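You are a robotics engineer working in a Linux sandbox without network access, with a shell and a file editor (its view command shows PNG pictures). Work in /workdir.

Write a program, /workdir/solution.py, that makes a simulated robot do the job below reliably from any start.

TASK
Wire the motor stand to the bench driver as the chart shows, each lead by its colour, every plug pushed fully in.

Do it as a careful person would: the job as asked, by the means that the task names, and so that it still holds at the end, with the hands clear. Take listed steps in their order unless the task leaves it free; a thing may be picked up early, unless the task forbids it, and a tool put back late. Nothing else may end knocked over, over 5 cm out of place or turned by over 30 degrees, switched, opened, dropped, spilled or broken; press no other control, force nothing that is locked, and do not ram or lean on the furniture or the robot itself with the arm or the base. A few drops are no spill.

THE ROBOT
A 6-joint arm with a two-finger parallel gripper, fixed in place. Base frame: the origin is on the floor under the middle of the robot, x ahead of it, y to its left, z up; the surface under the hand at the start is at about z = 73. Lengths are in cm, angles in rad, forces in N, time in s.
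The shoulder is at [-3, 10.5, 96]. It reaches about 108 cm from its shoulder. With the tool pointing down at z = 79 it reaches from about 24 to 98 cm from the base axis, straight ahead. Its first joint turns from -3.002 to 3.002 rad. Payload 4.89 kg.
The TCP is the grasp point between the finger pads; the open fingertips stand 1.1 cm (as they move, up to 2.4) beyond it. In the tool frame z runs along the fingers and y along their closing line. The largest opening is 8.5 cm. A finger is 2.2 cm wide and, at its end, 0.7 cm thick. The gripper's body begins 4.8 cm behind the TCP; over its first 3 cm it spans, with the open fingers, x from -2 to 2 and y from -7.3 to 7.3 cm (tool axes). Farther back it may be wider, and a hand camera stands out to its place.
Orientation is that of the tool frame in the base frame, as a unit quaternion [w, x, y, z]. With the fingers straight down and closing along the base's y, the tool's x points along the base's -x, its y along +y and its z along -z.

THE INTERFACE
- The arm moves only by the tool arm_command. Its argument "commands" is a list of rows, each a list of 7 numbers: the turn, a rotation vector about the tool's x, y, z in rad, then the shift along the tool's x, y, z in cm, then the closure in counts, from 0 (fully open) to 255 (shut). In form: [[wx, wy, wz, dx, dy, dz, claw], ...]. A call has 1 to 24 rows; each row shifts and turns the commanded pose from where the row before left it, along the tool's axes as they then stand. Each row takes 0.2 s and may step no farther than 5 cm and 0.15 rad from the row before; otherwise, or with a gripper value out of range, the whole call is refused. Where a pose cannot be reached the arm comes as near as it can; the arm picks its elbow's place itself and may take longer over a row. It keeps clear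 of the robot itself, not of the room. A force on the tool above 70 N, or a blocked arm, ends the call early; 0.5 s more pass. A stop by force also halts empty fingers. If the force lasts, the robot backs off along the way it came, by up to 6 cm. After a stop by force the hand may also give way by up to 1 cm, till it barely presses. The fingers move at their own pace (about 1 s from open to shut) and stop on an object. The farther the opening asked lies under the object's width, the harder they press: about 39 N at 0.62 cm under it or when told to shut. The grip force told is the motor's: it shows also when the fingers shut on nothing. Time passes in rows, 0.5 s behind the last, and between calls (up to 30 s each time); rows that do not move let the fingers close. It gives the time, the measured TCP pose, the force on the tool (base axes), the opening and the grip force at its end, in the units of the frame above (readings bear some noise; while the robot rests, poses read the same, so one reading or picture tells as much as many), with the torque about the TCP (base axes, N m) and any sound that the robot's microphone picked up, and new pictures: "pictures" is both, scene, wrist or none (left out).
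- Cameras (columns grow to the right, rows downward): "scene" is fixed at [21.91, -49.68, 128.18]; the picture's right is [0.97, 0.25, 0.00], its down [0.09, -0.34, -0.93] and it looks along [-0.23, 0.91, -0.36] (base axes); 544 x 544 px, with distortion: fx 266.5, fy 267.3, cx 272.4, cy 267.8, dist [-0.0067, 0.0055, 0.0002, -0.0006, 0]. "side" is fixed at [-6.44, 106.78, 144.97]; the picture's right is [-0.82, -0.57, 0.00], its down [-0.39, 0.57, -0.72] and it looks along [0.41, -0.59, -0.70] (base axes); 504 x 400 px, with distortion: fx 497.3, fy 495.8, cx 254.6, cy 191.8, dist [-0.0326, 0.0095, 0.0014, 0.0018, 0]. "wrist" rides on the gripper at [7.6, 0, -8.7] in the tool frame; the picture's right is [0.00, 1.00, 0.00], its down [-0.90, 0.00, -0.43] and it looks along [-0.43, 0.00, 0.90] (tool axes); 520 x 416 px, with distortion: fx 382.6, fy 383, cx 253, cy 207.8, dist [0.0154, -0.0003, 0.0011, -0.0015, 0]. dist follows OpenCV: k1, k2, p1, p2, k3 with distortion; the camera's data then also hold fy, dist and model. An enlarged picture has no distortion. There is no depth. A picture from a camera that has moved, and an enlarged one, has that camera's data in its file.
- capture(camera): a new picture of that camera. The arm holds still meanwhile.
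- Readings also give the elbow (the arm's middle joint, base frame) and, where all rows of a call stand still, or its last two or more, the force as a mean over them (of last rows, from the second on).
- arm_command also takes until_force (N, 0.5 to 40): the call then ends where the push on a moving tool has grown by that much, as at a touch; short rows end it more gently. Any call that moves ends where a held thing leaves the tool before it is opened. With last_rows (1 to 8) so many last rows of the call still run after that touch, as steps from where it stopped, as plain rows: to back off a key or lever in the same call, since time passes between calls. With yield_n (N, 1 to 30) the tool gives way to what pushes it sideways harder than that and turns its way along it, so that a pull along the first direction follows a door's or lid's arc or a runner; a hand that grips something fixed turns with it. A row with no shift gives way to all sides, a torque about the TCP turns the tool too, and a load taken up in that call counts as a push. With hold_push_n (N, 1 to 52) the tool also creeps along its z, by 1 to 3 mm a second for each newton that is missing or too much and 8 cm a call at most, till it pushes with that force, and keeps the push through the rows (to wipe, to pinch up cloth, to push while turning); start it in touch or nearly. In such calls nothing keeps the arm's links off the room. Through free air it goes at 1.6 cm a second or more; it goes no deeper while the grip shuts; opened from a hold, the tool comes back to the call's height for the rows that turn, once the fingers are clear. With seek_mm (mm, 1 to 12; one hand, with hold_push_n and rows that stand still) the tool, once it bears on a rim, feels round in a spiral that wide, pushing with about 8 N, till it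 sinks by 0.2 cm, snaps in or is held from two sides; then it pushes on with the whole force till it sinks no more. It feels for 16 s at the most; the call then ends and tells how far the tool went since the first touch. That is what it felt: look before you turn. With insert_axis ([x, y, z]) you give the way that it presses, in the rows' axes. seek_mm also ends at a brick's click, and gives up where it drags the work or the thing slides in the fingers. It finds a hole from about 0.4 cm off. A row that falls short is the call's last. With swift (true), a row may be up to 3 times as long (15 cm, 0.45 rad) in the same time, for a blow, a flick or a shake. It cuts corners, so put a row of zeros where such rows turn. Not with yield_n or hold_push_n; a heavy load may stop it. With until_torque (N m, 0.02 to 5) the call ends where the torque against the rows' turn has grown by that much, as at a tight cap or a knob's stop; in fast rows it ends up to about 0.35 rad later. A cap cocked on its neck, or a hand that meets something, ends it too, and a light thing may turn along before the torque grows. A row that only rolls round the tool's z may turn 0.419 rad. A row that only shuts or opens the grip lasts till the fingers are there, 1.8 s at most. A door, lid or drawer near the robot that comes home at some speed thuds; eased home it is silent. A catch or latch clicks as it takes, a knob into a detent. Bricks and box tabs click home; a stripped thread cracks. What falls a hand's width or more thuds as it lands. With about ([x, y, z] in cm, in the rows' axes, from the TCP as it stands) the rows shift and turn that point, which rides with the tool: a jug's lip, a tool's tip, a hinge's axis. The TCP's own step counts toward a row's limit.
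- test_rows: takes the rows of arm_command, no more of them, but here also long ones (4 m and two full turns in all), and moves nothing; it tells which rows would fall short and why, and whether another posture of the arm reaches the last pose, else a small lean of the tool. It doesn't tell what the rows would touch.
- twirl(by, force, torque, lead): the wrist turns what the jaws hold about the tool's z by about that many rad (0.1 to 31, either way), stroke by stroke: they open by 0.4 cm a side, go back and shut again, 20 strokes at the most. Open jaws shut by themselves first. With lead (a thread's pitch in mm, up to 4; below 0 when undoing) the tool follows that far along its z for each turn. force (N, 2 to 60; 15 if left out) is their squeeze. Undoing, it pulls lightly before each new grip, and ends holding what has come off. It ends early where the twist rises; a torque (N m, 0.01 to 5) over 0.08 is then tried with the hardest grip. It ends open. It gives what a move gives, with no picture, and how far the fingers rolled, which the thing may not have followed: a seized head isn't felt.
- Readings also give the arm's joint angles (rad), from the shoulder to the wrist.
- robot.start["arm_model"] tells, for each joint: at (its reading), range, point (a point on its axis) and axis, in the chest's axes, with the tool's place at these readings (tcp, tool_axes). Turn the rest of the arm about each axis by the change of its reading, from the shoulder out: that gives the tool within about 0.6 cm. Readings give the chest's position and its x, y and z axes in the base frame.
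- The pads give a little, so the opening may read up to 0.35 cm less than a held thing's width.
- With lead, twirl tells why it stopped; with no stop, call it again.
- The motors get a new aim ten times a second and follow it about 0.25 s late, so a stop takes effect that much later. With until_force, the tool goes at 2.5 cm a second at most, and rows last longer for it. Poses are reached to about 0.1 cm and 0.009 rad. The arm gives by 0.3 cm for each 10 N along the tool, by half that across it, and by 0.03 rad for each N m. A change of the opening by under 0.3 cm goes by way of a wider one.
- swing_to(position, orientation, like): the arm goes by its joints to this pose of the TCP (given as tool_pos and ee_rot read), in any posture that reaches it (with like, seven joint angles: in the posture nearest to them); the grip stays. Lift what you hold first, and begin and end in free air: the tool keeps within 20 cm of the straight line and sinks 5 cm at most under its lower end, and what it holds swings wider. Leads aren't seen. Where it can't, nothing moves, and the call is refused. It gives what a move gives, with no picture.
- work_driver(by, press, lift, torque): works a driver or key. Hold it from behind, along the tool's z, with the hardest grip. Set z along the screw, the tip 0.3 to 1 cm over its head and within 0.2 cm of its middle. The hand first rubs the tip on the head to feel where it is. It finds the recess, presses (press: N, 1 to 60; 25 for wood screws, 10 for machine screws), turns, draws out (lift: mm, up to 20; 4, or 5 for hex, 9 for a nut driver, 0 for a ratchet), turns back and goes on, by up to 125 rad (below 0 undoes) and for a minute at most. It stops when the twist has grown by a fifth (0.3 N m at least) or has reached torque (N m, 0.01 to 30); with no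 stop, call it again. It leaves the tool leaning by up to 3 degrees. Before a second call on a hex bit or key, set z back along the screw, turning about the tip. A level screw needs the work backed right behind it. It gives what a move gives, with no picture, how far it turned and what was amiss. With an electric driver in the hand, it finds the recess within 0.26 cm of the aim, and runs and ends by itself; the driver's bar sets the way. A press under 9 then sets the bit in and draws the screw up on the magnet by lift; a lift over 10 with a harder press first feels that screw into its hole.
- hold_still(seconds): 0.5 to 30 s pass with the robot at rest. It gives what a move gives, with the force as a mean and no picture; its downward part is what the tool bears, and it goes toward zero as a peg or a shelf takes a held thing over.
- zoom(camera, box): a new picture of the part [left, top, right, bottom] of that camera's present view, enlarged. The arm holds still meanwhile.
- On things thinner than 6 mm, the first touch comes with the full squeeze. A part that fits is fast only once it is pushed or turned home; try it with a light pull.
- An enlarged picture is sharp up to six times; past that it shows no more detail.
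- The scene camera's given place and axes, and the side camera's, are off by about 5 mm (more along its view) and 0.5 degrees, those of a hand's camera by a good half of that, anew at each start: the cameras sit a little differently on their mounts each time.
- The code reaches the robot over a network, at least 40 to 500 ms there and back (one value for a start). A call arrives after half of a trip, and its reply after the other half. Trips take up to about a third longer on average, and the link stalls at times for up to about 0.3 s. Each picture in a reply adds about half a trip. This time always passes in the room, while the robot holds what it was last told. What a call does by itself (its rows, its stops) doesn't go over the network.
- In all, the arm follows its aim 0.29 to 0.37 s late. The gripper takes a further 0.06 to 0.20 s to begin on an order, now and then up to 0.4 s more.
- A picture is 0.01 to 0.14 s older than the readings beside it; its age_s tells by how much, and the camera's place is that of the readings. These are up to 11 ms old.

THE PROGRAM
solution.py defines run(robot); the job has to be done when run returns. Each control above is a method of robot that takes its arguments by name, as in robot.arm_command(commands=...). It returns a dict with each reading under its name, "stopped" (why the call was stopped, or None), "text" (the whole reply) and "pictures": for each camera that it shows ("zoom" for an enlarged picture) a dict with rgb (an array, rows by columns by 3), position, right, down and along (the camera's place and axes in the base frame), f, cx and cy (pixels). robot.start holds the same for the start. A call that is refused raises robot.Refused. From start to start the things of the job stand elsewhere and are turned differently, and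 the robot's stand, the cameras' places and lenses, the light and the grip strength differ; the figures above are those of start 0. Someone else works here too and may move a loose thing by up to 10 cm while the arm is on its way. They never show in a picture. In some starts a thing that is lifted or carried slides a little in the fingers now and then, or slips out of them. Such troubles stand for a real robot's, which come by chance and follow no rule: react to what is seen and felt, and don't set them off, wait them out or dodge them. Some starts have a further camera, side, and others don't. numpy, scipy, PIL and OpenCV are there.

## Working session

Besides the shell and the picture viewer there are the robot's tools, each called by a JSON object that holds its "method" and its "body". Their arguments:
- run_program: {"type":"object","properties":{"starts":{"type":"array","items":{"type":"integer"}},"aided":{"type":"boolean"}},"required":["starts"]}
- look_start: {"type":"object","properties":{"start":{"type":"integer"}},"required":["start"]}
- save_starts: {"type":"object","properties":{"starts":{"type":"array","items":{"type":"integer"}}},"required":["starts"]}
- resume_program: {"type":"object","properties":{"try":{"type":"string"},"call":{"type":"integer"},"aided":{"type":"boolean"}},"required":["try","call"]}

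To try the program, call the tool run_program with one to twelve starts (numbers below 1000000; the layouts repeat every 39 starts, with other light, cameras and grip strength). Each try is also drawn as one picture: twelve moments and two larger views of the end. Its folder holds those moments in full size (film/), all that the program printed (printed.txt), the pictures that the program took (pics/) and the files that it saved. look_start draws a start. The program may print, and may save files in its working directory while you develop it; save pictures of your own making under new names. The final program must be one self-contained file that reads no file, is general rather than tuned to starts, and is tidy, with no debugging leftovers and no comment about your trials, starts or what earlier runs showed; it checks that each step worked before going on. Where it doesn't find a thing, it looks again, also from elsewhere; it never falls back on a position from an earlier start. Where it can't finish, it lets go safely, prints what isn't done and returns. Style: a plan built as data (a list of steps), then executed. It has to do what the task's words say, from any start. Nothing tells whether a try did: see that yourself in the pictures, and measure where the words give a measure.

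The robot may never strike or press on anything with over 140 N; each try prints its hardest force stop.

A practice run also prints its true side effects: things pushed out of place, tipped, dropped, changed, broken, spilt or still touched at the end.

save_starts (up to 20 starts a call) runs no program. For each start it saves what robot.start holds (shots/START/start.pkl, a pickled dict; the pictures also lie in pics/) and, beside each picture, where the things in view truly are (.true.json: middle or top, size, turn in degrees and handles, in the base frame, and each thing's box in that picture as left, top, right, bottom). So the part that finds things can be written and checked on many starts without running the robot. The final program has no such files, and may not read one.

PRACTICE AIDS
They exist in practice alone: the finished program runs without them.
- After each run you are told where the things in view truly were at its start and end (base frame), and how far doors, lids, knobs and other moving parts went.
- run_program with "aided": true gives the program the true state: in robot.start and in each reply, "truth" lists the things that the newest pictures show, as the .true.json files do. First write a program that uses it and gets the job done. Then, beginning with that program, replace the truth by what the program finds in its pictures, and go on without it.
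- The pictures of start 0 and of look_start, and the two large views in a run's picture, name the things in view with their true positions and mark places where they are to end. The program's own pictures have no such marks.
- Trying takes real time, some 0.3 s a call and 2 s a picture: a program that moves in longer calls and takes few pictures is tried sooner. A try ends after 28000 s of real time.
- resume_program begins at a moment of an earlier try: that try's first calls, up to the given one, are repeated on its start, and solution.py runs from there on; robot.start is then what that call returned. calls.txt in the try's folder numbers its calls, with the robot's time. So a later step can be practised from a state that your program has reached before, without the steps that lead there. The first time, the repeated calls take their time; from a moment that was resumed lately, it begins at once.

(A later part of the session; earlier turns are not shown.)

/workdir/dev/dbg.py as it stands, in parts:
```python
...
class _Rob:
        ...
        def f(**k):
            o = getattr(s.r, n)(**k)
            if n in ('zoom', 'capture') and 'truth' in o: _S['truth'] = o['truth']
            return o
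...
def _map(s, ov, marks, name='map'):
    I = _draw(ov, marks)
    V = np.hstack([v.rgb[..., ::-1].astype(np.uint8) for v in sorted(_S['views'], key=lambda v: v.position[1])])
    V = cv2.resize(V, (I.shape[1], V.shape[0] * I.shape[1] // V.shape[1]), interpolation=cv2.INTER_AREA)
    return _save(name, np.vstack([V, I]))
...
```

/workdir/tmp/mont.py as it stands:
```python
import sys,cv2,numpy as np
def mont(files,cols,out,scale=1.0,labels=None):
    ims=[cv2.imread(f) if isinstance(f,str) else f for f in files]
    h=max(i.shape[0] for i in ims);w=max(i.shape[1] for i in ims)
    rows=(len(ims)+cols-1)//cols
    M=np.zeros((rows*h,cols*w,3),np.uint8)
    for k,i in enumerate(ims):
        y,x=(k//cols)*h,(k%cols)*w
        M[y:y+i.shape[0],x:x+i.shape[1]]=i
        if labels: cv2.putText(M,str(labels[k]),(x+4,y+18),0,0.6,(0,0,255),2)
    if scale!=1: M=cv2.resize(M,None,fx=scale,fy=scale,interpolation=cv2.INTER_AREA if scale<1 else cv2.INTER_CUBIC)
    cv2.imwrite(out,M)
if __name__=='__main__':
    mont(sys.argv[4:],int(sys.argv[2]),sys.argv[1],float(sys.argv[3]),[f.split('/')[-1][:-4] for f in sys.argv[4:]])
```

{"method": "run_program", "body": {"starts": [0,1,2,16,20,29,30,36], "aided": true}}

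```text
start 0: the program ran to its end; ended at 588 s after 248 calls; force stops 0; side effects: none; picture: runs/014_start0/film.png
truly, at the start (base frame, cm): green lead middle [30.3, 62.0, 73.5]; green plug middle [28.8, 81.4, 73.6], turned -167.0 degrees; green plug middle [33.9, 43.1, 73.6], turned 25.0 degrees; grey lead middle [38.6, 53.2, 73.3]; grey plug middle [36.6, 72.8, 73.6], turned -22.0 degrees; grey plug middle [40.6, 33.6, 73.6], turned -112.0 degrees; yellow lead middle [29.1, 54.3, 73.3]; yellow plug middle [30.0, 73.6, 73.8], turned -167.0 degrees; yellow plug middle [30.1, 35.3, 73.6], turned 19.0 degrees; blue lead middle [25.1, 51.6, 73.3]; blue plug middle [25.0, 71.4, 73.6], turned -31.0 degrees; blue plug middle [25.3, 31.8, 73.6], turned -97.0 degrees; dead battery middle [37.1, 14.0, 74.4], turned -82.0 degrees; wiring chart middle [63.6, 55.4, 86.3], turned -90.0 degrees
truly, at the end (base frame, cm): green lead middle [33.3, 56.1, 75.4]; green plug middle [43.9, 63.5, 77.0], turned 90.0 degrees; green plug middle [43.9, 49.3, 77.0], turned 90.0 degrees; grey lead middle [33.0, 57.2, 75.1]; grey plug middle [43.8, 60.0, 77.0], turned 159.0 degrees; grey plug middle [43.8, 52.8, 77.0], turned 90.0 degrees; yellow lead middle [35.4, 58.0, 75.3]; yellow plug middle [43.9, 70.5, 77.0], turned -121.0 degrees; yellow plug middle [43.9, 45.8, 77.0], turned 163.0 degrees; blue lead middle [35.1, 54.9, 76.2]; blue plug middle [43.9, 67.0, 77.0], turned 115.0 degrees; blue plug middle [43.8, 42.3, 77.0], turned 180.0 degrees; wiring chart middle [63.6, 55.4, 86.3], turned -90.0 degrees
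truly, parts that move: brown spares box right back ear turns from 90 (shut) to 0 (open) degrees: 0 at the start, 0 to 0 on the way, 0 at the end; brown spares box right lid wing turns from 90 (shut) to 0 (open) degrees: 0 at the start, 0 to 0 on the way, 0 at the end; brown spares box right side turns from 90 (shut) to 0 (open) degrees: 0 at the start, 0 to 0 on the way, 0 at the end
All plugs are in.

start 1: the program ran to its end; ended at 1014 s after 409 calls; force stops 0; side effects: none; picture: runs/014_start1/film.png
truly, at the start (base frame, cm): green lead middle [42.1, 60.5, 73.3]; green plug middle [43.0, 80.3, 73.6], turned -155.0 degrees; green plug middle [41.2, 40.7, 73.6], turned -137.0 degrees; grey lead middle [36.4, 57.3, 73.3]; grey plug middle [36.6, 77.0, 73.6], turned -28.0 degrees; grey plug middle [36.3, 37.6, 73.6], turned -118.0 degrees; yellow lead middle [31.7, 50.0, 73.3]; yellow plug middle [28.3, 69.5, 73.6], turned -80.0 degrees; yellow plug middle [35.1, 30.5, 73.6], turned -116.0 degrees; blue lead middle [25.1, 51.8, 73.3]; blue plug middle [22.7, 71.4, 73.6], turned -12.0 degrees; blue plug middle [27.5, 32.1, 73.6], turned -121.0 degrees; dead battery middle [37.1, 14.0, 74.4], turned -82.0 degrees
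truly, at the end (base frame, cm): green lead middle [33.6, 55.5, 74.9]; green plug middle [43.9, 63.5, 77.0], turned 99.0 degrees; green plug middle [43.9, 49.2, 77.0], turned -160.0 degrees; grey lead middle [34.3, 56.6, 75.1]; grey plug middle [43.8, 60.0, 77.0], turned -132.0 degrees; grey plug middle [43.8, 52.7, 77.0], turned -130.0 degrees; yellow lead middle [35.5, 57.9, 74.9]; yellow plug middle [43.9, 70.5, 77.0], turned 93.0 degrees; yellow plug middle [43.9, 45.8, 77.0], turned 89.0 degrees; blue lead middle [35.5, 55.1, 75.7]; blue plug middle [43.9, 67.0, 77.0], turned -97.0 degrees; blue plug middle [43.9, 42.3, 77.0], turned 113.0 degrees; wiring chart middle [64.5, 56.5, 86.3], turned -90.0 degrees
truly, parts that move: brown spares box right back ear turns from 90 (shut) to 0 (open) degrees: 0 at the start, 0 to 0 on the way, 0 at the end; brown spares box right lid wing turns from 90 (shut) to 0 (open) degrees: 0 at the start, 0 to 0 on the way, 0 at the end; brown spares box right side turns from 90 (shut) to 0 (open) degrees: 0 at the start, 0 to 0 on the way, 0 at the end; brown spares box right front ear turns from 90 (shut) to 0 (open) degrees: -0 at the start, -0 to -0 on the way, -0 at the end
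wire driver ANGLE to stand ANGLE with the grey lead: the grey lead cannot be gripped anywhere
wire driver ANGLE to stand ANGLE with the grey lead: the grey lead cannot be gripped anywhere
wire driver ANGLE to stand ANGLE with the grey lead: the grey lead cannot be gripped anywhere
wire driver ANGLE to stand ANGLE with the grey lead: the grey lead cannot be gripped anywhere
wire driver ANGLE to stand ANGLE with the grey lead: the grey lead cannot be gripped anywhere
wire driver ANGLE to stand ANGLE with the grey lead: the grey lead cannot be gripped anywhere
wire driver ANGLE to stand ANGLE with the grey lead: the grey lead cannot be gripped anywhere
wire driver ANGLE to stand ANGLE with the grey lead: the grey lead cannot be gripped anywhere
wire driver ANGLE to stand ANGLE with the grey lead: the grey lead cannot be gripped anywhere
wire driver W to stand A with the green lead: the green lead cannot be gripped anywhere
wire driver W to stand A with the green lead: the green lead cannot be gripped anywhere
wire driver W to stand A with the green lead: the green lead cannot be gripped anywhere
wire driver W to stand A with the green lead: the green lead cannot be gripped anywhere
wire driver W to stand A with the green lead: the green lead cannot be gripped anywhere
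wire driver W to stand A with the green lead: the green lead cannot be gripped anywhere
wire driver W to stand A with the green lead: the green lead cannot be gripped anywhere
wire driver W to stand A with the green lead: the green lead cannot be gripped anywhere
wire driver W to stand A with the green lead: the green lead cannot be gripped anywhere
All plugs are in.

start 2: the program ran to its end; ended at 1155 s after 466 calls; force stops 0; side effects: none; picture: runs/014_start2/film.png
truly, at the start (base frame, cm): green lead middle [45.0, 50.7, 73.3]; green plug middle [44.6, 70.5, 73.6], turned -159.0 degrees; green plug middle [45.3, 30.9, 73.6], turned -136.0 degrees; grey lead middle [43.2, 44.1, 73.3]; grey plug middle [46.3, 63.5, 73.6], turned 84.0 degrees; grey plug middle [40.2, 24.6, 73.6], turned -40.0 degrees; yellow lead middle [33.4, 56.2, 73.3]; yellow plug middle [33.9, 76.0, 73.6], turned -92.0 degrees; yellow plug middle [32.9, 36.4, 73.6], turned -127.0 degrees; blue lead middle [29.0, 46.5, 73.3]; blue plug middle [27.9, 66.3, 73.6], turned -16.0 degrees; blue plug middle [30.2, 26.7, 73.6], turned -124.0 degrees; dead battery middle [42.1, 9.0, 74.4], turned -82.0 degrees; white dome middle [47.1, -6.0, 83.6], turned -90.0 degrees; ball robot middle [47.1, -6.0, 79.0], turned -90.0 degrees
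truly, at the end (base frame, cm): green lead middle [38.6, 51.3, 75.2]; green plug middle [48.9, 58.5, 77.0], turned 90.0 degrees; green plug middle [48.9, 44.3, 77.0], turned 95.0 degrees; grey lead middle [39.7, 49.4, 75.5]; grey plug middle [47.3, 45.8, 73.7], turned 59.0 degrees; grey plug middle [48.7, 47.8, 77.0], turned -88.0 degrees; yellow lead middle [40.2, 52.6, 76.0]; yellow plug middle [48.9, 65.5, 77.0], turned 68.0 degrees; yellow plug middle [48.9, 40.8, 77.0], turned -97.0 degrees; blue lead middle [39.9, 49.6, 76.2]; blue plug middle [48.8, 62.0, 77.0], turned -30.0 degrees; blue plug middle [48.9, 37.3, 77.0], turned 120.0 degrees; wiring chart middle [69.5, 51.5, 86.3], turned -90.0 degrees
truly, parts that move: brown spares box right back ear turns from 90 (shut) to 0 (open) degrees: 0 at the start, 0 to 0 on the way, 0 at the end; brown spares box right lid wing turns from 90 (shut) to 0 (open) degrees: 0 at the start, 0 to 0 on the way, 0 at the end; brown spares box right side turns from 90 (shut) to 0 (open) degrees: 0 at the start, 0 to 0 on the way, 0 at the end; brown spares box right front ear turns from 90 (shut) to 0 (open) degrees: -0 at the start, -0 to -0 on the way, -0 at the end
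wire driver ANGLE to stand ANGLE with the grey lead: the fingers shut to 0.01 cm
wire driver ANGLE to stand ANGLE with the grey lead: the lead caught or slipped
wire driver ANGLE to stand ANGLE with the grey lead: the lead caught or slipped
wire driver ANGLE to stand ANGLE with the grey lead: the lead caught or slipped
wire driver ANGLE to stand ANGLE with the grey lead: the fingers shut to 0.00 cm
wire driver ANGLE to stand ANGLE with the grey lead: the grey lead cannot be gripped anywhere
wire driver ANGLE to stand ANGLE with the grey lead: the lead caught or slipped
wire driver ANGLE to stand ANGLE with the grey lead: the grey plug is not free
wire driver ANGLE to stand ANGLE with the grey lead: the grey plug is not free
wire driver ANGLE to stand ANGLE with the grey lead: the grey lead cannot be gripped anywhere
wire driver ANGLE to stand ANGLE with the grey lead: the grey plug is not free
wire driver ANGLE to stand ANGLE with the grey lead: the grey plug is not free
wire driver ANGLE to stand ANGLE with the grey lead: the grey lead cannot be gripped anywhere
wire driver ANGLE to stand ANGLE with the grey lead: the grey plug is not free
wire driver ANGLE to stand ANGLE with the grey lead: the grey plug is not free
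wire driver ANGLE to stand ANGLE with the grey lead: the grey lead cannot be gripped anywhere
wire driver ANGLE to stand ANGLE with the grey lead: the grey plug is not free
Not done: wire driver ANGLE to stand ANGLE with the grey lead
Not done: the grey plug is not in driver ANGLE

start 16: the program ran to its end; ended at 643 s after 235 calls; force stops 0; side effects: none; picture: runs/014_start16/film.png
truly, at the start (base frame, cm): green lead middle [43.1, 52.2, 73.3]; green plug middle [41.1, 71.8, 73.6], turned -147.0 degrees; green plug middle [45.2, 32.5, 73.6], turned -128.0 degrees; grey lead middle [32.9, 61.0, 73.3]; grey plug middle [30.6, 80.6, 73.6], turned -21.0 degrees; grey plug middle [35.1, 41.4, 73.6], turned -111.0 degrees; yellow lead middle [30.7, 46.6, 73.3]; yellow plug middle [27.2, 66.1, 73.6], turned -80.0 degrees; yellow plug middle [34.2, 27.2, 73.6], turned -115.0 degrees; blue lead middle [27.0, 54.7, 73.3]; blue plug middle [25.7, 74.4, 73.6], turned -15.0 degrees; blue plug middle [28.3, 34.9, 73.6], turned -124.0 degrees
truly, at the end (base frame, cm): green lead middle [33.5, 56.1, 74.9]; green plug middle [43.9, 63.5, 77.0], turned 92.0 degrees; green plug middle [43.9, 49.3, 77.0], turned 90.0 degrees; grey lead middle [33.1, 57.2, 75.2]; grey plug middle [43.8, 60.0, 77.0], turned 101.0 degrees; grey plug middle [43.8, 52.7, 77.0], turned 90.0 degrees; yellow lead middle [35.4, 57.7, 75.7]; yellow plug middle [43.9, 70.5, 77.0], turned -56.0 degrees; yellow plug middle [43.9, 45.8, 77.0], turned 94.0 degrees; blue lead middle [35.1, 54.8, 76.1]; blue plug middle [43.9, 67.0, 77.0], turned 81.0 degrees; blue plug middle [43.9, 42.3, 77.0], turned -150.0 degrees; wiring chart middle [64.5, 56.5, 86.3], turned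 -90.0 degrees
truly, parts that move: brown spares box right back ear turns from 90 (shut) to 0 (open) degrees: 0 at the start, 0 to 0 on the way, 0 at the end; brown spares box right side turns from 90 (shut) to 0 (open) degrees: 0 at the start, 0 to 0 on the way, 0 at the end; brown spares box right lid wing turns from 90 (shut) to 0 (open) degrees: 0 at the start, 0 to 0 on the way, 0 at the end
All plugs are in.

start 20: the program ran to its end; ended at 540 s after 222 calls; force stops 0; side effects: none; picture: runs/014_start20/film.png
truly, at the start (base frame, cm): green lead middle [49.4, 50.2, 73.3]; green plug middle [49.4, 70.0, 73.6], turned -174.0 degrees; green plug middle [49.4, 30.4, 73.6], turned 174.0 degrees; grey lead middle [48.8, 49.6, 73.5]; grey plug middle [43.4, 68.4, 73.6], turned 103.0 degrees; grey plug middle [53.3, 30.7, 73.6], turned -163.0 degrees; yellow lead middle [45.8, 62.3, 73.3]; yellow plug middle [50.8, 81.4, 73.6], turned 140.0 degrees; yellow plug middle [40.6, 43.2, 73.6], turned 140.0 degrees; blue lead middle [34.8, 52.9, 73.3]; blue plug middle [36.9, 72.6, 73.6], turned -25.0 degrees; blue plug middle [32.7, 33.2, 73.6], turned -134.0 degrees; wiring chart middle [74.1, 57.0, 86.3], turned -88.0 degrees
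truly, at the end (base frame, cm): green lead middle [43.4, 55.6, 75.5]; green plug middle [53.9, 63.5, 77.0], turned 90.0 degrees; green plug middle [53.9, 49.3, 77.0], turned 21.0 degrees; grey lead middle [43.0, 56.7, 75.1]; grey plug middle [53.8, 60.0, 77.0], turned 93.0 degrees; grey plug middle [53.8, 52.8, 77.0], turned 90.0 degrees; yellow lead middle [45.4, 57.8, 75.2]; yellow plug middle [53.9, 70.5, 77.0], turned 89.0 degrees; yellow plug middle [53.9, 45.8, 77.0], turned -73.0 degrees; blue lead middle [45.1, 54.8, 76.2]; blue plug middle [53.8, 67.0, 77.0], turned 80.0 degrees; blue plug middle [53.9, 42.3, 77.0], turned -20.0 degrees; wiring chart middle [74.1, 57.0, 86.3], turned -88.0 degrees
truly, parts that move: brown spares box right back ear turns from 90 (shut) to 0 (open) degrees: 0 at the start, 0 to 0 on the way, 0 at the end; brown spares box right lid wing turns from 90 (shut) to 0 (open) degrees: 0 at the start, 0 to 0 on the way, 0 at the end; brown spares box right side turns from 90 (shut) to 0 (open) degrees: 0 at the start, 0 to 0 on the way, 0 at the end
All plugs are in.

start 29: the program ran to its end; ended at 738 s after 258 calls; force stops 0; side effects: none; picture: runs/014_start29/film.png
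truly, at the start (base frame, cm): green lead middle [44.8, 46.9, 73.5]; green plug middle [43.0, 66.2, 73.6], turned -159.0 degrees; green plug middle [39.8, 28.2, 73.6], turned 10.0 degrees; grey lead middle [47.7, 42.3, 73.3]; grey plug middle [46.5, 62.0, 73.6], turned -86.0 degrees; grey plug middle [50.2, 22.7, 73.6], turned -71.0 degrees; yellow lead middle [44.1, 32.4, 73.3]; yellow plug middle [39.8, 51.6, 73.6], turned -3.0 degrees; yellow plug middle [48.0, 13.0, 73.6], turned 170.0 degrees; blue lead middle [29.0, 47.5, 73.3]; blue plug middle [27.7, 67.3, 73.6], turned -15.0 degrees; blue plug middle [30.3, 27.7, 73.6], turned -124.0 degrees; ball robot leaflet middle [69.0, -11.0, 86.3], turned -90.0 degrees; white dome middle [47.1, -11.0, 83.6], turned -90.0 degrees; ball robot middle [47.1, -11.0, 79.0], turned -90.0 degrees; dead battery middle [42.1, 4.0, 74.4], turned -82.0 degrees
truly, at the end (base frame, cm): green lead middle [44.0, 45.9, 75.0]; green plug middle [48.9, 53.5, 77.0], turned -84.0 degrees; green plug middle [48.9, 39.3, 77.0], turned 91.0 degrees; grey lead middle [38.0, 46.9, 75.2]; grey plug middle [48.8, 50.0, 77.0], turned 90.0 degrees; grey plug middle [48.7, 42.8, 77.0], turned 90.0 degrees; yellow lead middle [40.3, 47.8, 75.5]; yellow plug middle [48.9, 60.5, 77.0], turned 90.0 degrees; yellow plug middle [48.9, 35.8, 77.0], turned 104.0 degrees; blue lead middle [40.1, 44.8, 76.2]; blue plug middle [48.9, 57.0, 77.0], turned 78.0 degrees; blue plug middle [48.9, 32.3, 77.0], turned 136.0 degrees; wiring chart middle [69.5, 46.5, 86.3], turned -90.0 degrees
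truly, parts that move: brown spares box right lid wing turns from 90 (shut) to 0 (open) degrees: 0 at the start, 0 to 0 on the way, 0 at the end; brown spares box lid turns from 90 (shut) to 0 (open) degrees: -0 at the start, -0 to -0 on the way, -0 at the end; brown spares box lid flap turns from 90 (shut) to 0 (open) degrees: 0 at the start, 0 to 0 on the way, 0 at the end
All plugs are in.

start 30: the program ran to its end; ended at 821 s after 407 calls; force stops 0; side effects: rig yellow a on the floor; rig yellow b on the floor; picture: runs/014_start30/film.png
truly, at the start (base frame, cm): green lead middle [40.9, 60.0, 73.4]; green plug middle [42.7, 79.2, 73.6], turned -167.0 degrees; green plug middle [31.4, 43.4, 74.5], turned -69.0 degrees; grey lead middle [32.1, 67.5, 73.4]; grey plug middle [33.8, 87.0, 73.6], turned -10.0 degrees; grey plug middle [35.1, 48.5, 73.6], turned 117.0 degrees; yellow lead middle [32.2, 51.7, 72.9]; yellow plug middle [21.8, 61.3, 65.1], turned 151.0 degrees; yellow plug middle [40.6, 34.7, 73.6], turned -60.0 degrees; blue lead middle [29.8, 60.4, 73.3]; blue plug middle [27.9, 80.1, 73.6], turned -23.0 degrees; blue plug middle [32.0, 40.7, 73.6], turned -105.0 degrees
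truly, at the end (base frame, cm): green lead middle [38.5, 60.7, 75.0]; green plug middle [48.9, 68.5, 77.0], turned -40.0 degrees; green plug middle [48.9, 54.2, 77.0], turned -152.0 degrees; grey lead middle [38.1, 62.1, 75.1]; grey plug middle [48.8, 65.0, 77.0], turned 99.0 degrees; grey plug middle [48.8, 57.7, 77.0], turned 90.0 degrees; yellow lead middle [28.3, 46.3, 0.3]; yellow plug middle [48.0, 47.8, 0.8], turned 2.0 degrees; yellow plug middle [8.6, 43.8, 0.6], turned -47.0 degrees; blue lead middle [40.2, 59.8, 76.0]; blue plug middle [48.9, 72.0, 77.0], turned -73.0 degrees; blue plug middle [48.9, 47.3, 77.0], turned 167.0 degrees; wiring chart middle [69.5, 61.5, 86.3], turned -90.0 degrees
truly, parts that move: brown spares box right back ear turns from 90 (shut) to 0 (open) degrees: 0 at the start, 0 to 0 on the way, 0 at the end; brown spares box right side turns from 90 (shut) to 0 (open) degrees: 0 at the start, 0 to 0 on the way, 0 at the end; brown spares box right lid wing turns from 90 (shut) to 0 (open) degrees: 0 at the start, 0 to 0 on the way, 0 at the end; brown spares box right front ear turns from 90 (shut) to 0 (open) degrees: -0 at the start, -0 to -0 on the way, -0 at the end
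wire driver U to stand B with the yellow lead: the yellow lead is not in sight
wire driver U to stand B with the yellow lead: the yellow lead is not in sight
wire driver U to stand B with the yellow lead: the yellow lead is not in sight
wire driver U to stand B with the yellow lead: the yellow lead is not in sight
wire driver U to stand B with the yellow lead: the yellow lead is not in sight
wire driver U to stand B with the yellow lead: the yellow lead is not in sight
wire driver U to stand B with the yellow lead: the yellow lead is not in sight
wire driver U to stand B with the yellow lead: the yellow lead is not in sight
wire driver U to stand B with the yellow lead: the yellow lead is not in sight
wire driver U to stand B with the yellow lead: the yellow lead is not in sight
wire driver U to stand B with the yellow lead: the yellow lead is not in sight
wire driver U to stand B with the yellow lead: the yellow lead is not in sight
wire driver U to stand B with the yellow lead: the yellow lead is not in sight
wire driver U to stand B with the yellow lead: the yellow lead is not in sight
wire driver U to stand B with the yellow lead: the yellow lead is not in sight
wire driver U to stand B with the yellow lead: the yellow lead is not in sight
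wire driver U to stand B with the yellow lead: the yellow lead is not in sight
wire driver U to stand B with the yellow lead: the yellow lead is not in sight
wire driver U to stand B with the yellow lead: the yellow lead is not in sight
wire driver U to stand B with the yellow lead: the yellow lead is not in sight
Not done: wire driver U to stand B with the yellow lead
Not done: the yellow plug is not in driver U
Not done: the yellow plug is not in stand B

start 36: the program ran to its end; ended at 1082 s after 405 calls; force stops 0; side effects: none; picture: runs/014_start36/film.png
truly, at the start (base frame, cm): green lead middle [48.5, 64.6, 73.5]; green plug middle [49.9, 83.9, 73.6], turned 169.0 degrees; green plug middle [55.6, 47.2, 73.6], turned 129.0 degrees; grey lead middle [49.6, 57.6, 73.5]; grey plug middle [46.2, 76.8, 73.6], turned 174.0 degrees; grey plug middle [57.7, 39.8, 73.6], turned 26.0 degrees; yellow lead middle [51.1, 56.0, 73.3]; yellow plug middle [52.2, 75.5, 73.6], turned -1.0 degrees; yellow plug middle [48.8, 36.5, 73.6], turned -8.0 degrees; blue lead middle [34.0, 68.1, 73.3]; blue plug middle [32.7, 87.9, 73.6], turned -15.0 degrees; blue plug middle [35.2, 48.4, 73.6], turned -124.0 degrees; white dome middle [52.1, 9.0, 83.6], turned -90.0 degrees; dead battery middle [47.1, 24.0, 74.4], turned -82.0 degrees; ball robot middle [52.1, 9.0, 79.0], turned -90.0 degrees; ball robot leaflet middle [74.0, 9.0, 86.3], turned -90.0 degrees
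truly, at the end (base frame, cm): green lead middle [43.7, 67.2, 75.1]; green plug middle [53.9, 73.5, 77.0], turned -90.0 degrees; green plug middle [53.9, 59.3, 77.0], turned -90.0 degrees; grey lead middle [46.3, 63.1, 75.3]; grey plug middle [53.8, 70.0, 77.0], turned 131.0 degrees; grey plug middle [53.8, 62.7, 77.0], turned 98.0 degrees; yellow lead middle [43.5, 62.0, 75.1]; yellow plug middle [51.5, 75.9, 73.6], turned -45.0 degrees; yellow plug middle [53.9, 55.7, 77.0], turned -90.0 degrees; blue lead middle [45.1, 64.8, 76.2]; blue plug middle [53.7, 77.0, 77.0], turned 83.0 degrees; blue plug middle [53.9, 52.2, 77.0], turned 166.0 degrees; wiring chart middle [74.5, 66.5, 86.3], turned -90.0 degrees
truly, parts that move: brown spares box right back ear turns from 90 (shut) to 0 (open) degrees: 0 at the start, 0 to 0 on the way, 0 at the end; brown spares box right lid wing turns from 90 (shut) to 0 (open) degrees: 0 at the start, 0 to 0 on the way, 0 at the end; brown spares box right side turns from 90 (shut) to 0 (open) degrees: 0 at the start, 0 to 0 on the way, 0 at the end; brown spares box right front ear turns from 90 (shut) to 0 (open) degrees: -0 at the start, -0 to -0 on the way, -0 at the end
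wire driver W to stand A with the green lead: the lead caught or slipped
wire driver U to stand B with the yellow lead: the yellow lead cannot be gripped anywhere
wire driver U to stand B with the yellow lead: the yellow lead cannot be gripped anywhere
wire driver U to stand B with the yellow lead: the yellow lead cannot be gripped anywhere
wire driver U to stand B with the yellow lead: the yellow lead cannot be gripped anywhere
wire driver U to stand B with the yellow lead: the yellow lead cannot be gripped anywhere
wire driver U to stand B with the yellow lead: the yellow lead cannot be gripped anywhere
wire driver U to stand B with the yellow lead: the yellow lead cannot be gripped anywhere
wire driver U to stand B with the yellow lead: the yellow lead cannot be gripped anywhere
wire driver U to stand B with the yellow lead: the yellow lead cannot be gripped anywhere
draw the plugs away from the boxes: the yellow lead cannot be gripped anywhere
draw the plugs away from the boxes: the yellow lead cannot be gripped anywhere
draw the plugs away from the boxes: the yellow lead cannot be gripped anywhere
draw the plugs away from the boxes: the yellow lead cannot be gripped anywhere
draw the plugs away from the boxes: the yellow lead cannot be gripped anywhere
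wire driver U to stand B with the yellow lead: the yellow lead cannot be gripped anywhere
wire driver U to stand B with the yellow lead: the yellow lead cannot be gripped anywhere
wire driver U to stand B with the yellow lead: the yellow lead cannot be gripped anywhere
wire driver U to stand B with the yellow lead: the yellow lead cannot be gripped anywhere
wire driver U to stand B with the yellow lead: the yellow lead cannot be gripped anywhere
wire driver U to stand B with the yellow lead: the yellow lead cannot be gripped anywhere
wire driver U to stand B with the yellow lead: the yellow lead cannot be gripped anywhere
wire driver U to stand B with the yellow lead: the yellow lead cannot be gripped anywhere
wire driver U to stand B with the yellow lead: the yellow lead cannot be gripped anywhere
wire driver U to stand B with the yellow lead: the yellow lead cannot be gripped anywhere
Not done: draw the plugs away from the boxes
Not done: wire driver U to stand B with the yellow lead
Not done: the yellow plug is not in driver U
```

```bash
cd /workdir/runs; cut -c1-200 014_start2/log.txt | head -60
```

```text
[21|25] cal [  0.04  -2.99 -10.17] [-0.06  0.34 -0.56] [array([49.56, 42.54, 77.02]), array([49.54, 62.04, 77.01])] 0.063
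[21|27] cal [  0.04  -2.99 -10.16] [-0.05  0.34 -0.57] [array([49.56, 42.54, 77.02]), array([49.54, 62.04, 77.  ])] 0.05
[34|45] map#0 grey [([-3.0, 11.0], '0.95BG'), ([-10.0, -29.0], '0.95')]
[34|46] TUG#1 grey plug [-3.01 11.09] hold [ -6.96 -16.09] s 27.8 peak [-23.67  -3.01  20.05] rest [-12. -17.] 0.4s
[50|54]   lowered [ 0.19 -0.09  0.03] z 75.41 lean 0.00 roll 0.00 yaw 1.27
[52|57]   width 0.33
[96|116] map#0 grey [([-6.0, 8.0], '0.91B'), ([-24.0, -20.0], '0.82')]
[96|121] map#0 green [([-4.0, -23.0], '0.92'), ([-5.0, 18.0], '0.89')]
[96|126] map#0 yellow [([-17.0, -18.0], '0.88'), ([-16.0, 23.0], '0.76')]
[96|129] map#0 blue [([-19.0, -27.0], '0.88'), ([-22.0, 14.0], '0.86')]
[96|129] map#2 grey [([-6.0, 8.0], '0.91B'), ([-24.0, -20.0], '0.82')]
[116|144]   fit#3 grey moved [ 0.34 -0.03  0.02] z 0.72 yaw 3.07 pitch -0.02 score 0.50 truth-est [-0.13 -0.07 -0.04] tilt 89
[126|148]    stop [27.41 33.17 75.4 ] F [-0.2  0.5  0.2] w 2.11 stopped in row 12: the force on the tool changed by as much as was asked; the commanded pose now lies on the r []
[126|148]   lowered [ 0.   -0.08  0.02] z 75.40 lean 0.00 roll 0.00 yaw 3.07
[127|149]   width 1.29
[142|166]   fit#4 grey moved [ 0.09  0.06 -0.19] z 6.94 yaw 0.01 pitch -0.00 score 0.47 truth-est [-0.21 -0.01  0.05] tilt 89
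[153|175]    stop [47.69 47.69 78.9 ] F [-6.    1.29  0.  ] w 1.23 stopped in row 3: it sank and bears again, or is held from two sides; the commanded pose is now the measured o ['heard: snap']
[155|176]    stop [47.69 47.69 78.9 ] F [-1.5  1.4 -0.9] w 1.23 stopped in row 6: the force on the tool changed by as much as was asked; the commanded pose now lies on the ro []
[155|176]   pressed [0. 0. 0.] F [-1.5  1.4 -0.9]
[161|181]   fit#5 grey moved [0.28 0.06 0.01] z 4.01 yaw 0.01 pitch -0.00 score 0.44 truth-est [-0.12 -0.04 -0.02] tilt 89
[161|181]   gap stand ANGLE -0.08
[170|190] map#6 grey [([-6.0, 8.0], '0.85B')]
[179|198]   fit#7 grey moved [-0.03 -0.    0.04] z 0.74 yaw 0.97 pitch -0.01 score 0.51 truth-est [-0.09 -0.01 -0.16] tilt 90
[187|200]    stop [42.34 60.17 76.1 ] F [ 0.2 -0.2  0.4] w 2.18 stopped in row 12: the force on the tool changed by as much as was asked; the commanded pose now lies on the r []
[187|200]   lowered [0.01 0.12 0.27] z 76.10 lean 0.00 roll 0.00 yaw 0.97
[188|202] TROUBLE the fingers shut to 0.01 cm
[202|215] map#8 grey [([-6.0, 9.0], '0.90BG')]
[202|215] TUG#9 grey plug [-6.28  9.04] hold [ -7.17 -10.98] s 21.1 peak [-11.27 -11.36  16.37] rest [ -9. -16.] 0.3s
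[215|221]    stop [42.39 42.41 75.41] F [-1.2  0.2  0.6] w 2.19 stopped in row 12: the force on the tool changed by as much as was asked; the commanded pose now lies on the r []
[215|221]   lowered [-0.03  0.04  0.03] z 75.41 lean 0.00 roll 0.00 yaw 1.20
[216|222]   width 0.31
[236|246]    stop [40.71 37.36 75.63] F [1.12 1.89 4.76] w 0.3 stopped in row 12: the force on the tool changed by as much as was asked; the commanded pose now lies on the r []
[250|258] map#10 grey [([-5.0, 4.0], '0.91BG')]
[250|258] TUG#11 grey plug [-4.87  3.62] hold [-7.83 -9.48] s 13.9 peak [-17.79  -1.44  12.42] rest [-12.  -9.] 0.2s
[262|265]    stop [41.79 44.06 75.78] F [ 0.9 -0.1  2.3] w 2.16 stopped in row 11: the force on the tool changed by as much as was asked; the commanded pose now lies on the r []
[262|265]   lowered [0.03 0.2  0.4 ] z 75.78 lean 0.00 roll 0.00 yaw 0.78
[264|266]   width 0.18
[284|289]    stop [37.56 44.36 75.76] F [-1.2  -1.19  4.62] w 0.1 stopped in row 12: the force on the tool changed by as much as was asked; the commanded pose now lies on the r []
[298|302] map#12 grey [([-1.0, -12.0], '0.88BG')]
[298|304] TUG#13 grey plug [ -1.15 -12.12] hold [-13.52 -12.49] s 17.5 peak [-20.2   -6.98  14.4 ] rest [ -9. -23.] 1.1s
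[313|312]    stop [35.92 40.78 75.41] F [-0.02 -0.36  0.8 ] w 2.17 stopped in row 13: the force on the tool changed by as much as was asked; the commanded pose now lies on the r []
[313|312]   lowered [-0.09 -0.05  0.03] z 75.41 lean 0.00 roll 0.00 yaw 1.79
[315|314]   width 0.33
[321|320]    stop [34.34 42.23 83.79] F [ 4.9  1.  -2.4] w 0.33 stopped in row 5: the force on the tool changed by as much as was asked; the commanded pose now lies on the ro []
[321|320] TROUBLE the lead caught or slipped
[328|327]    stop [36.14 40.82 75.44] F [-0.89 -1.45  3.07] w 0.29 stopped in row 13: the force on the tool changed by as much as was asked; the commanded pose now lies on the r []
[343|340] map#14 grey [([-1.0, -11.0], '0.85BG')]
[343|341] TUG#15 grey plug [ -0.96 -11.44] hold [-8.   -7.44] s 9.5 peak [-15.68 -14.3   10.  ] rest [-13. -19.] 0.2s
[358|348]    stop [41.49 46.42 75.42] F [ 0.3 -0.1  0.7] w 2.1 stopped in row 10: the force on the tool changed by as much as was asked; the commanded pose now lies on the r []
[358|348]   lowered [0.   0.05 0.04] z 75.42 lean 0.00 roll 0.00 yaw 0.17
[359|349]   width 0.25
[363|354]    stop [41.32 46.13 78.53] F [ 4.4  1.7 -2.1] w 0.25 stopped in row 3: the force on the tool changed by as much as was asked; the commanded pose now lies on the ro []
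[363|354] TROUBLE the lead caught or slipped
[382|373] map#16 grey [([-1.0, -7.0], '0.79BG')]
[382|373] TUG#17 grey plug [-1.26 -6.7 ] hold [-10.86  -7.2 ] s 9.7 peak [-18.75 -10.45  10.1 ] rest [-19.  -6.] 0.3s
[397|381]   lowered [-0.03  0.03  0.08] z 75.46 lean 0.00 roll 0.00 yaw -0.04
[398|382]   width 0.25
[402|387]    stop [38.33 45.94 78.77] F [ 2.7 -0.2 -1.2] w 0.25 stopped in row 2: the force on the tool changed by as much as was asked; the commanded pose now lies on the ro []
[402|387] TROUBLE the lead caught or slipped
[421|411] map#18 grey [([-1.0, -7.0], '0.75BG')]
```

```bash
cd /workdir/tmp; cat > maps.py <<'EOF'
import sys,glob,cv2
from mont import mont
d=sys.argv[1]; F=sorted(glob.glob(f'/workdir/runs/{d}/d*_map.jpg')+glob.glob(f'/workdir/runs/{d}/d*_tug.jpg'))
if len(sys.argv)>2: F=[f for f in F if str(int(f.split('/')[-1][1:4])) in sys.argv[2:]]
F=F[:12]; cols=2 if len(F)<=4 else 3 if len(F)<=9 else 4
mont(F,cols,'/workdir/tmp/m1.png',{2:0.9,3:0.66,4:0.55}[cols],[f.split('/')[-1][:-4] for f in F])
EOF
python3 maps.py 014_start2
```

```text
(no output)
```

View /workdir/tmp/m1.png

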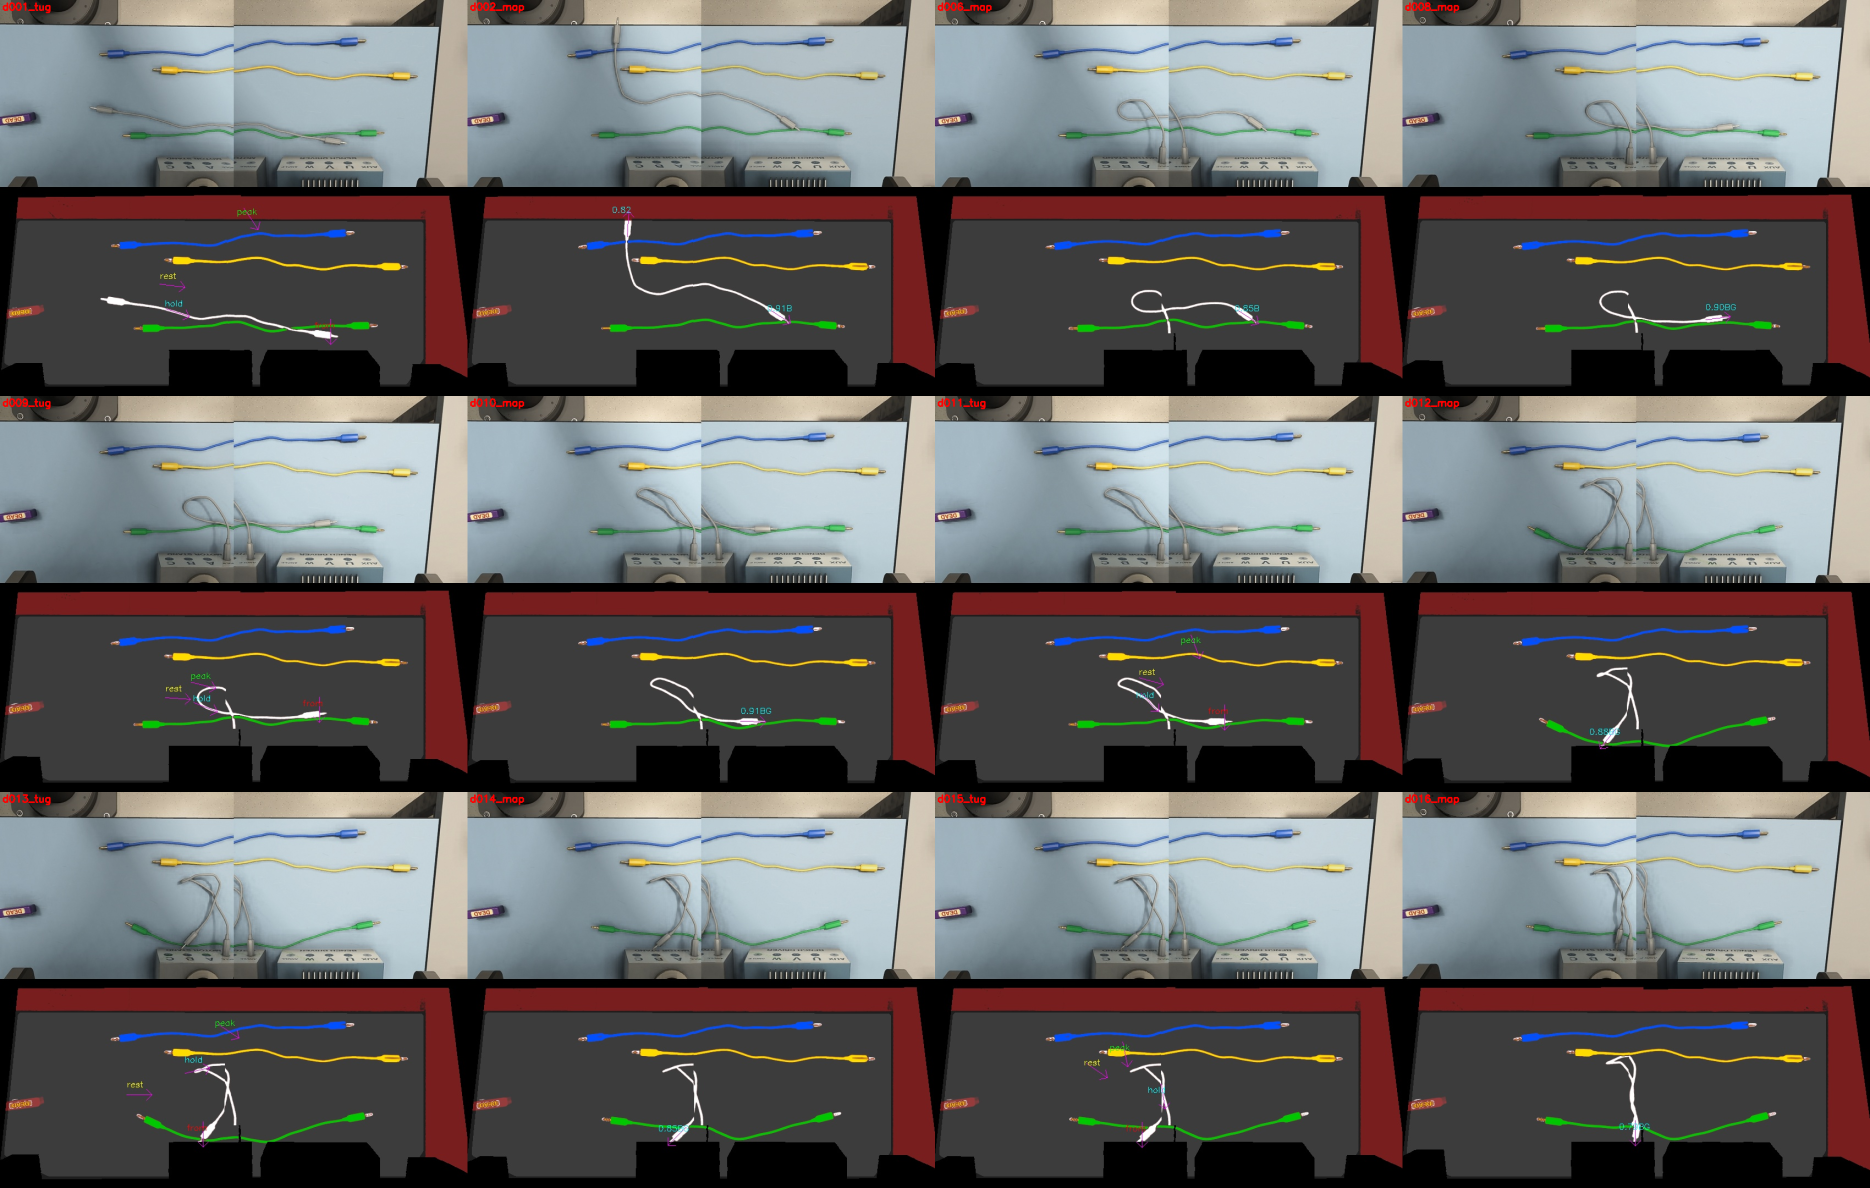

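```bash
cd /workdir/tmp; python3 maps.py 014_start36; cp m1.png m2.png; python3 mont.py m1.png 1 1.0 ../runs/014_start2/d007_fit.jpg ../runs/014_start2/d003_fit.jpg; grep -E "TUG|TROUBLE|map#" ../runs/014_start36/log.txt | cut -c1-170 | head -32
```

```text
[37|56] map#0 grey [([4.0, -29.0], '0.97'), ([-8.0, 9.0], '0.95B')]
[37|66] map#0 green [([2.0, -22.0], '0.92G'), ([-5.0, 16.0], '0.90')]
[37|67] TUG#1 green plug [  1.53 -21.64] hold [-5.92 10.94] s 37.0 peak [-29.52  -5.    25.11] rest [-15.  16.] 0.5s
[110|137] map#0 grey [([-1.0, -22.0], '0.94'), ([-10.0, 10.0], '0.93')]
[110|141] map#0 green [([-8.0, -17.0], '0.90B'), ([-16.0, 22.0], '0.89')]
[110|145] map#0 yellow [([-6.0, -32.0], '0.90'), ([-2.0, 8.0], '0.89G')]
[110|147] TUG#2 yellow plug [-2.44  8.04] hold [ -5.06 -14.96] s 23.7 peak [-22.03  -4.03  17.8 ] rest [-16. -15.] 0.2s
[174|201] map#0 grey [([-7.0, -26.0], '0.96'), ([-10.0, 10.0], '0.94')]
[174|207] map#0 green [([-16.0, 22.0], '0.90'), ([-10.0, -18.0], '0.88B')]
[174|211] map#0 yellow [([-10.0, -32.0], '0.90'), ([-5.0, 6.0], '0.87')]
[174|216] map#0 blue [([-22.0, 20.0], '0.91'), ([-19.0, -21.0], '0.88')]
[174|216] map#3 grey [([-7.0, -26.0], '0.96'), ([-10.0, 10.0], '0.94')]
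[240|264] map#7 grey [([-7.0, -26.0], '0.96')]
[302|323] map#11 green [([-17.0, 27.0], '0.90'), ([-8.0, -11.0], '0.82B')]
[365|371] map#15 green [([-6.0, -12.0], '0.88')]
[387|388] TROUBLE the lead caught or slipped
[399|399] map#17 green [([-6.0, -12.0], '0.89')]
[474|470] map#22 yellow [([-12.0, -29.0], '0.89'), ([-3.0, 7.0], '0.78BXG')]
[534|524] map#26 yellow [([-3.0, 8.0], '0.90BG')]
[534|538] TROUBLE the yellow lead cannot be gripped anywhere
[552|550] map#27 yellow [([-3.0, 8.0], '0.89BG')]
[552|559] TROUBLE the yellow lead cannot be gripped anywhere
[569|569] map#28 yellow [([-3.0, 8.0], '0.90BG')]
[569|579] TROUBLE the yellow lead cannot be gripped anywhere
[586|589] map#29 yellow [([-3.0, 8.0], '0.89BG')]
[586|597] TROUBLE the yellow lead cannot be gripped anywhere
[604|605] map#30 yellow [([-3.0, 8.0], '0.89BG')]
[604|612] TROUBLE the yellow lead cannot be gripped anywhere
[621|620] map#31 yellow [([-3.0, 8.0], '0.90BG')]
[621|631] TROUBLE the yellow lead cannot be gripped anywhere
[640|640] map#32 yellow [([-3.0, 8.0], '0.89BG')]
[640|651] TROUBLE the yellow lead cannot be gripped anywhere
```

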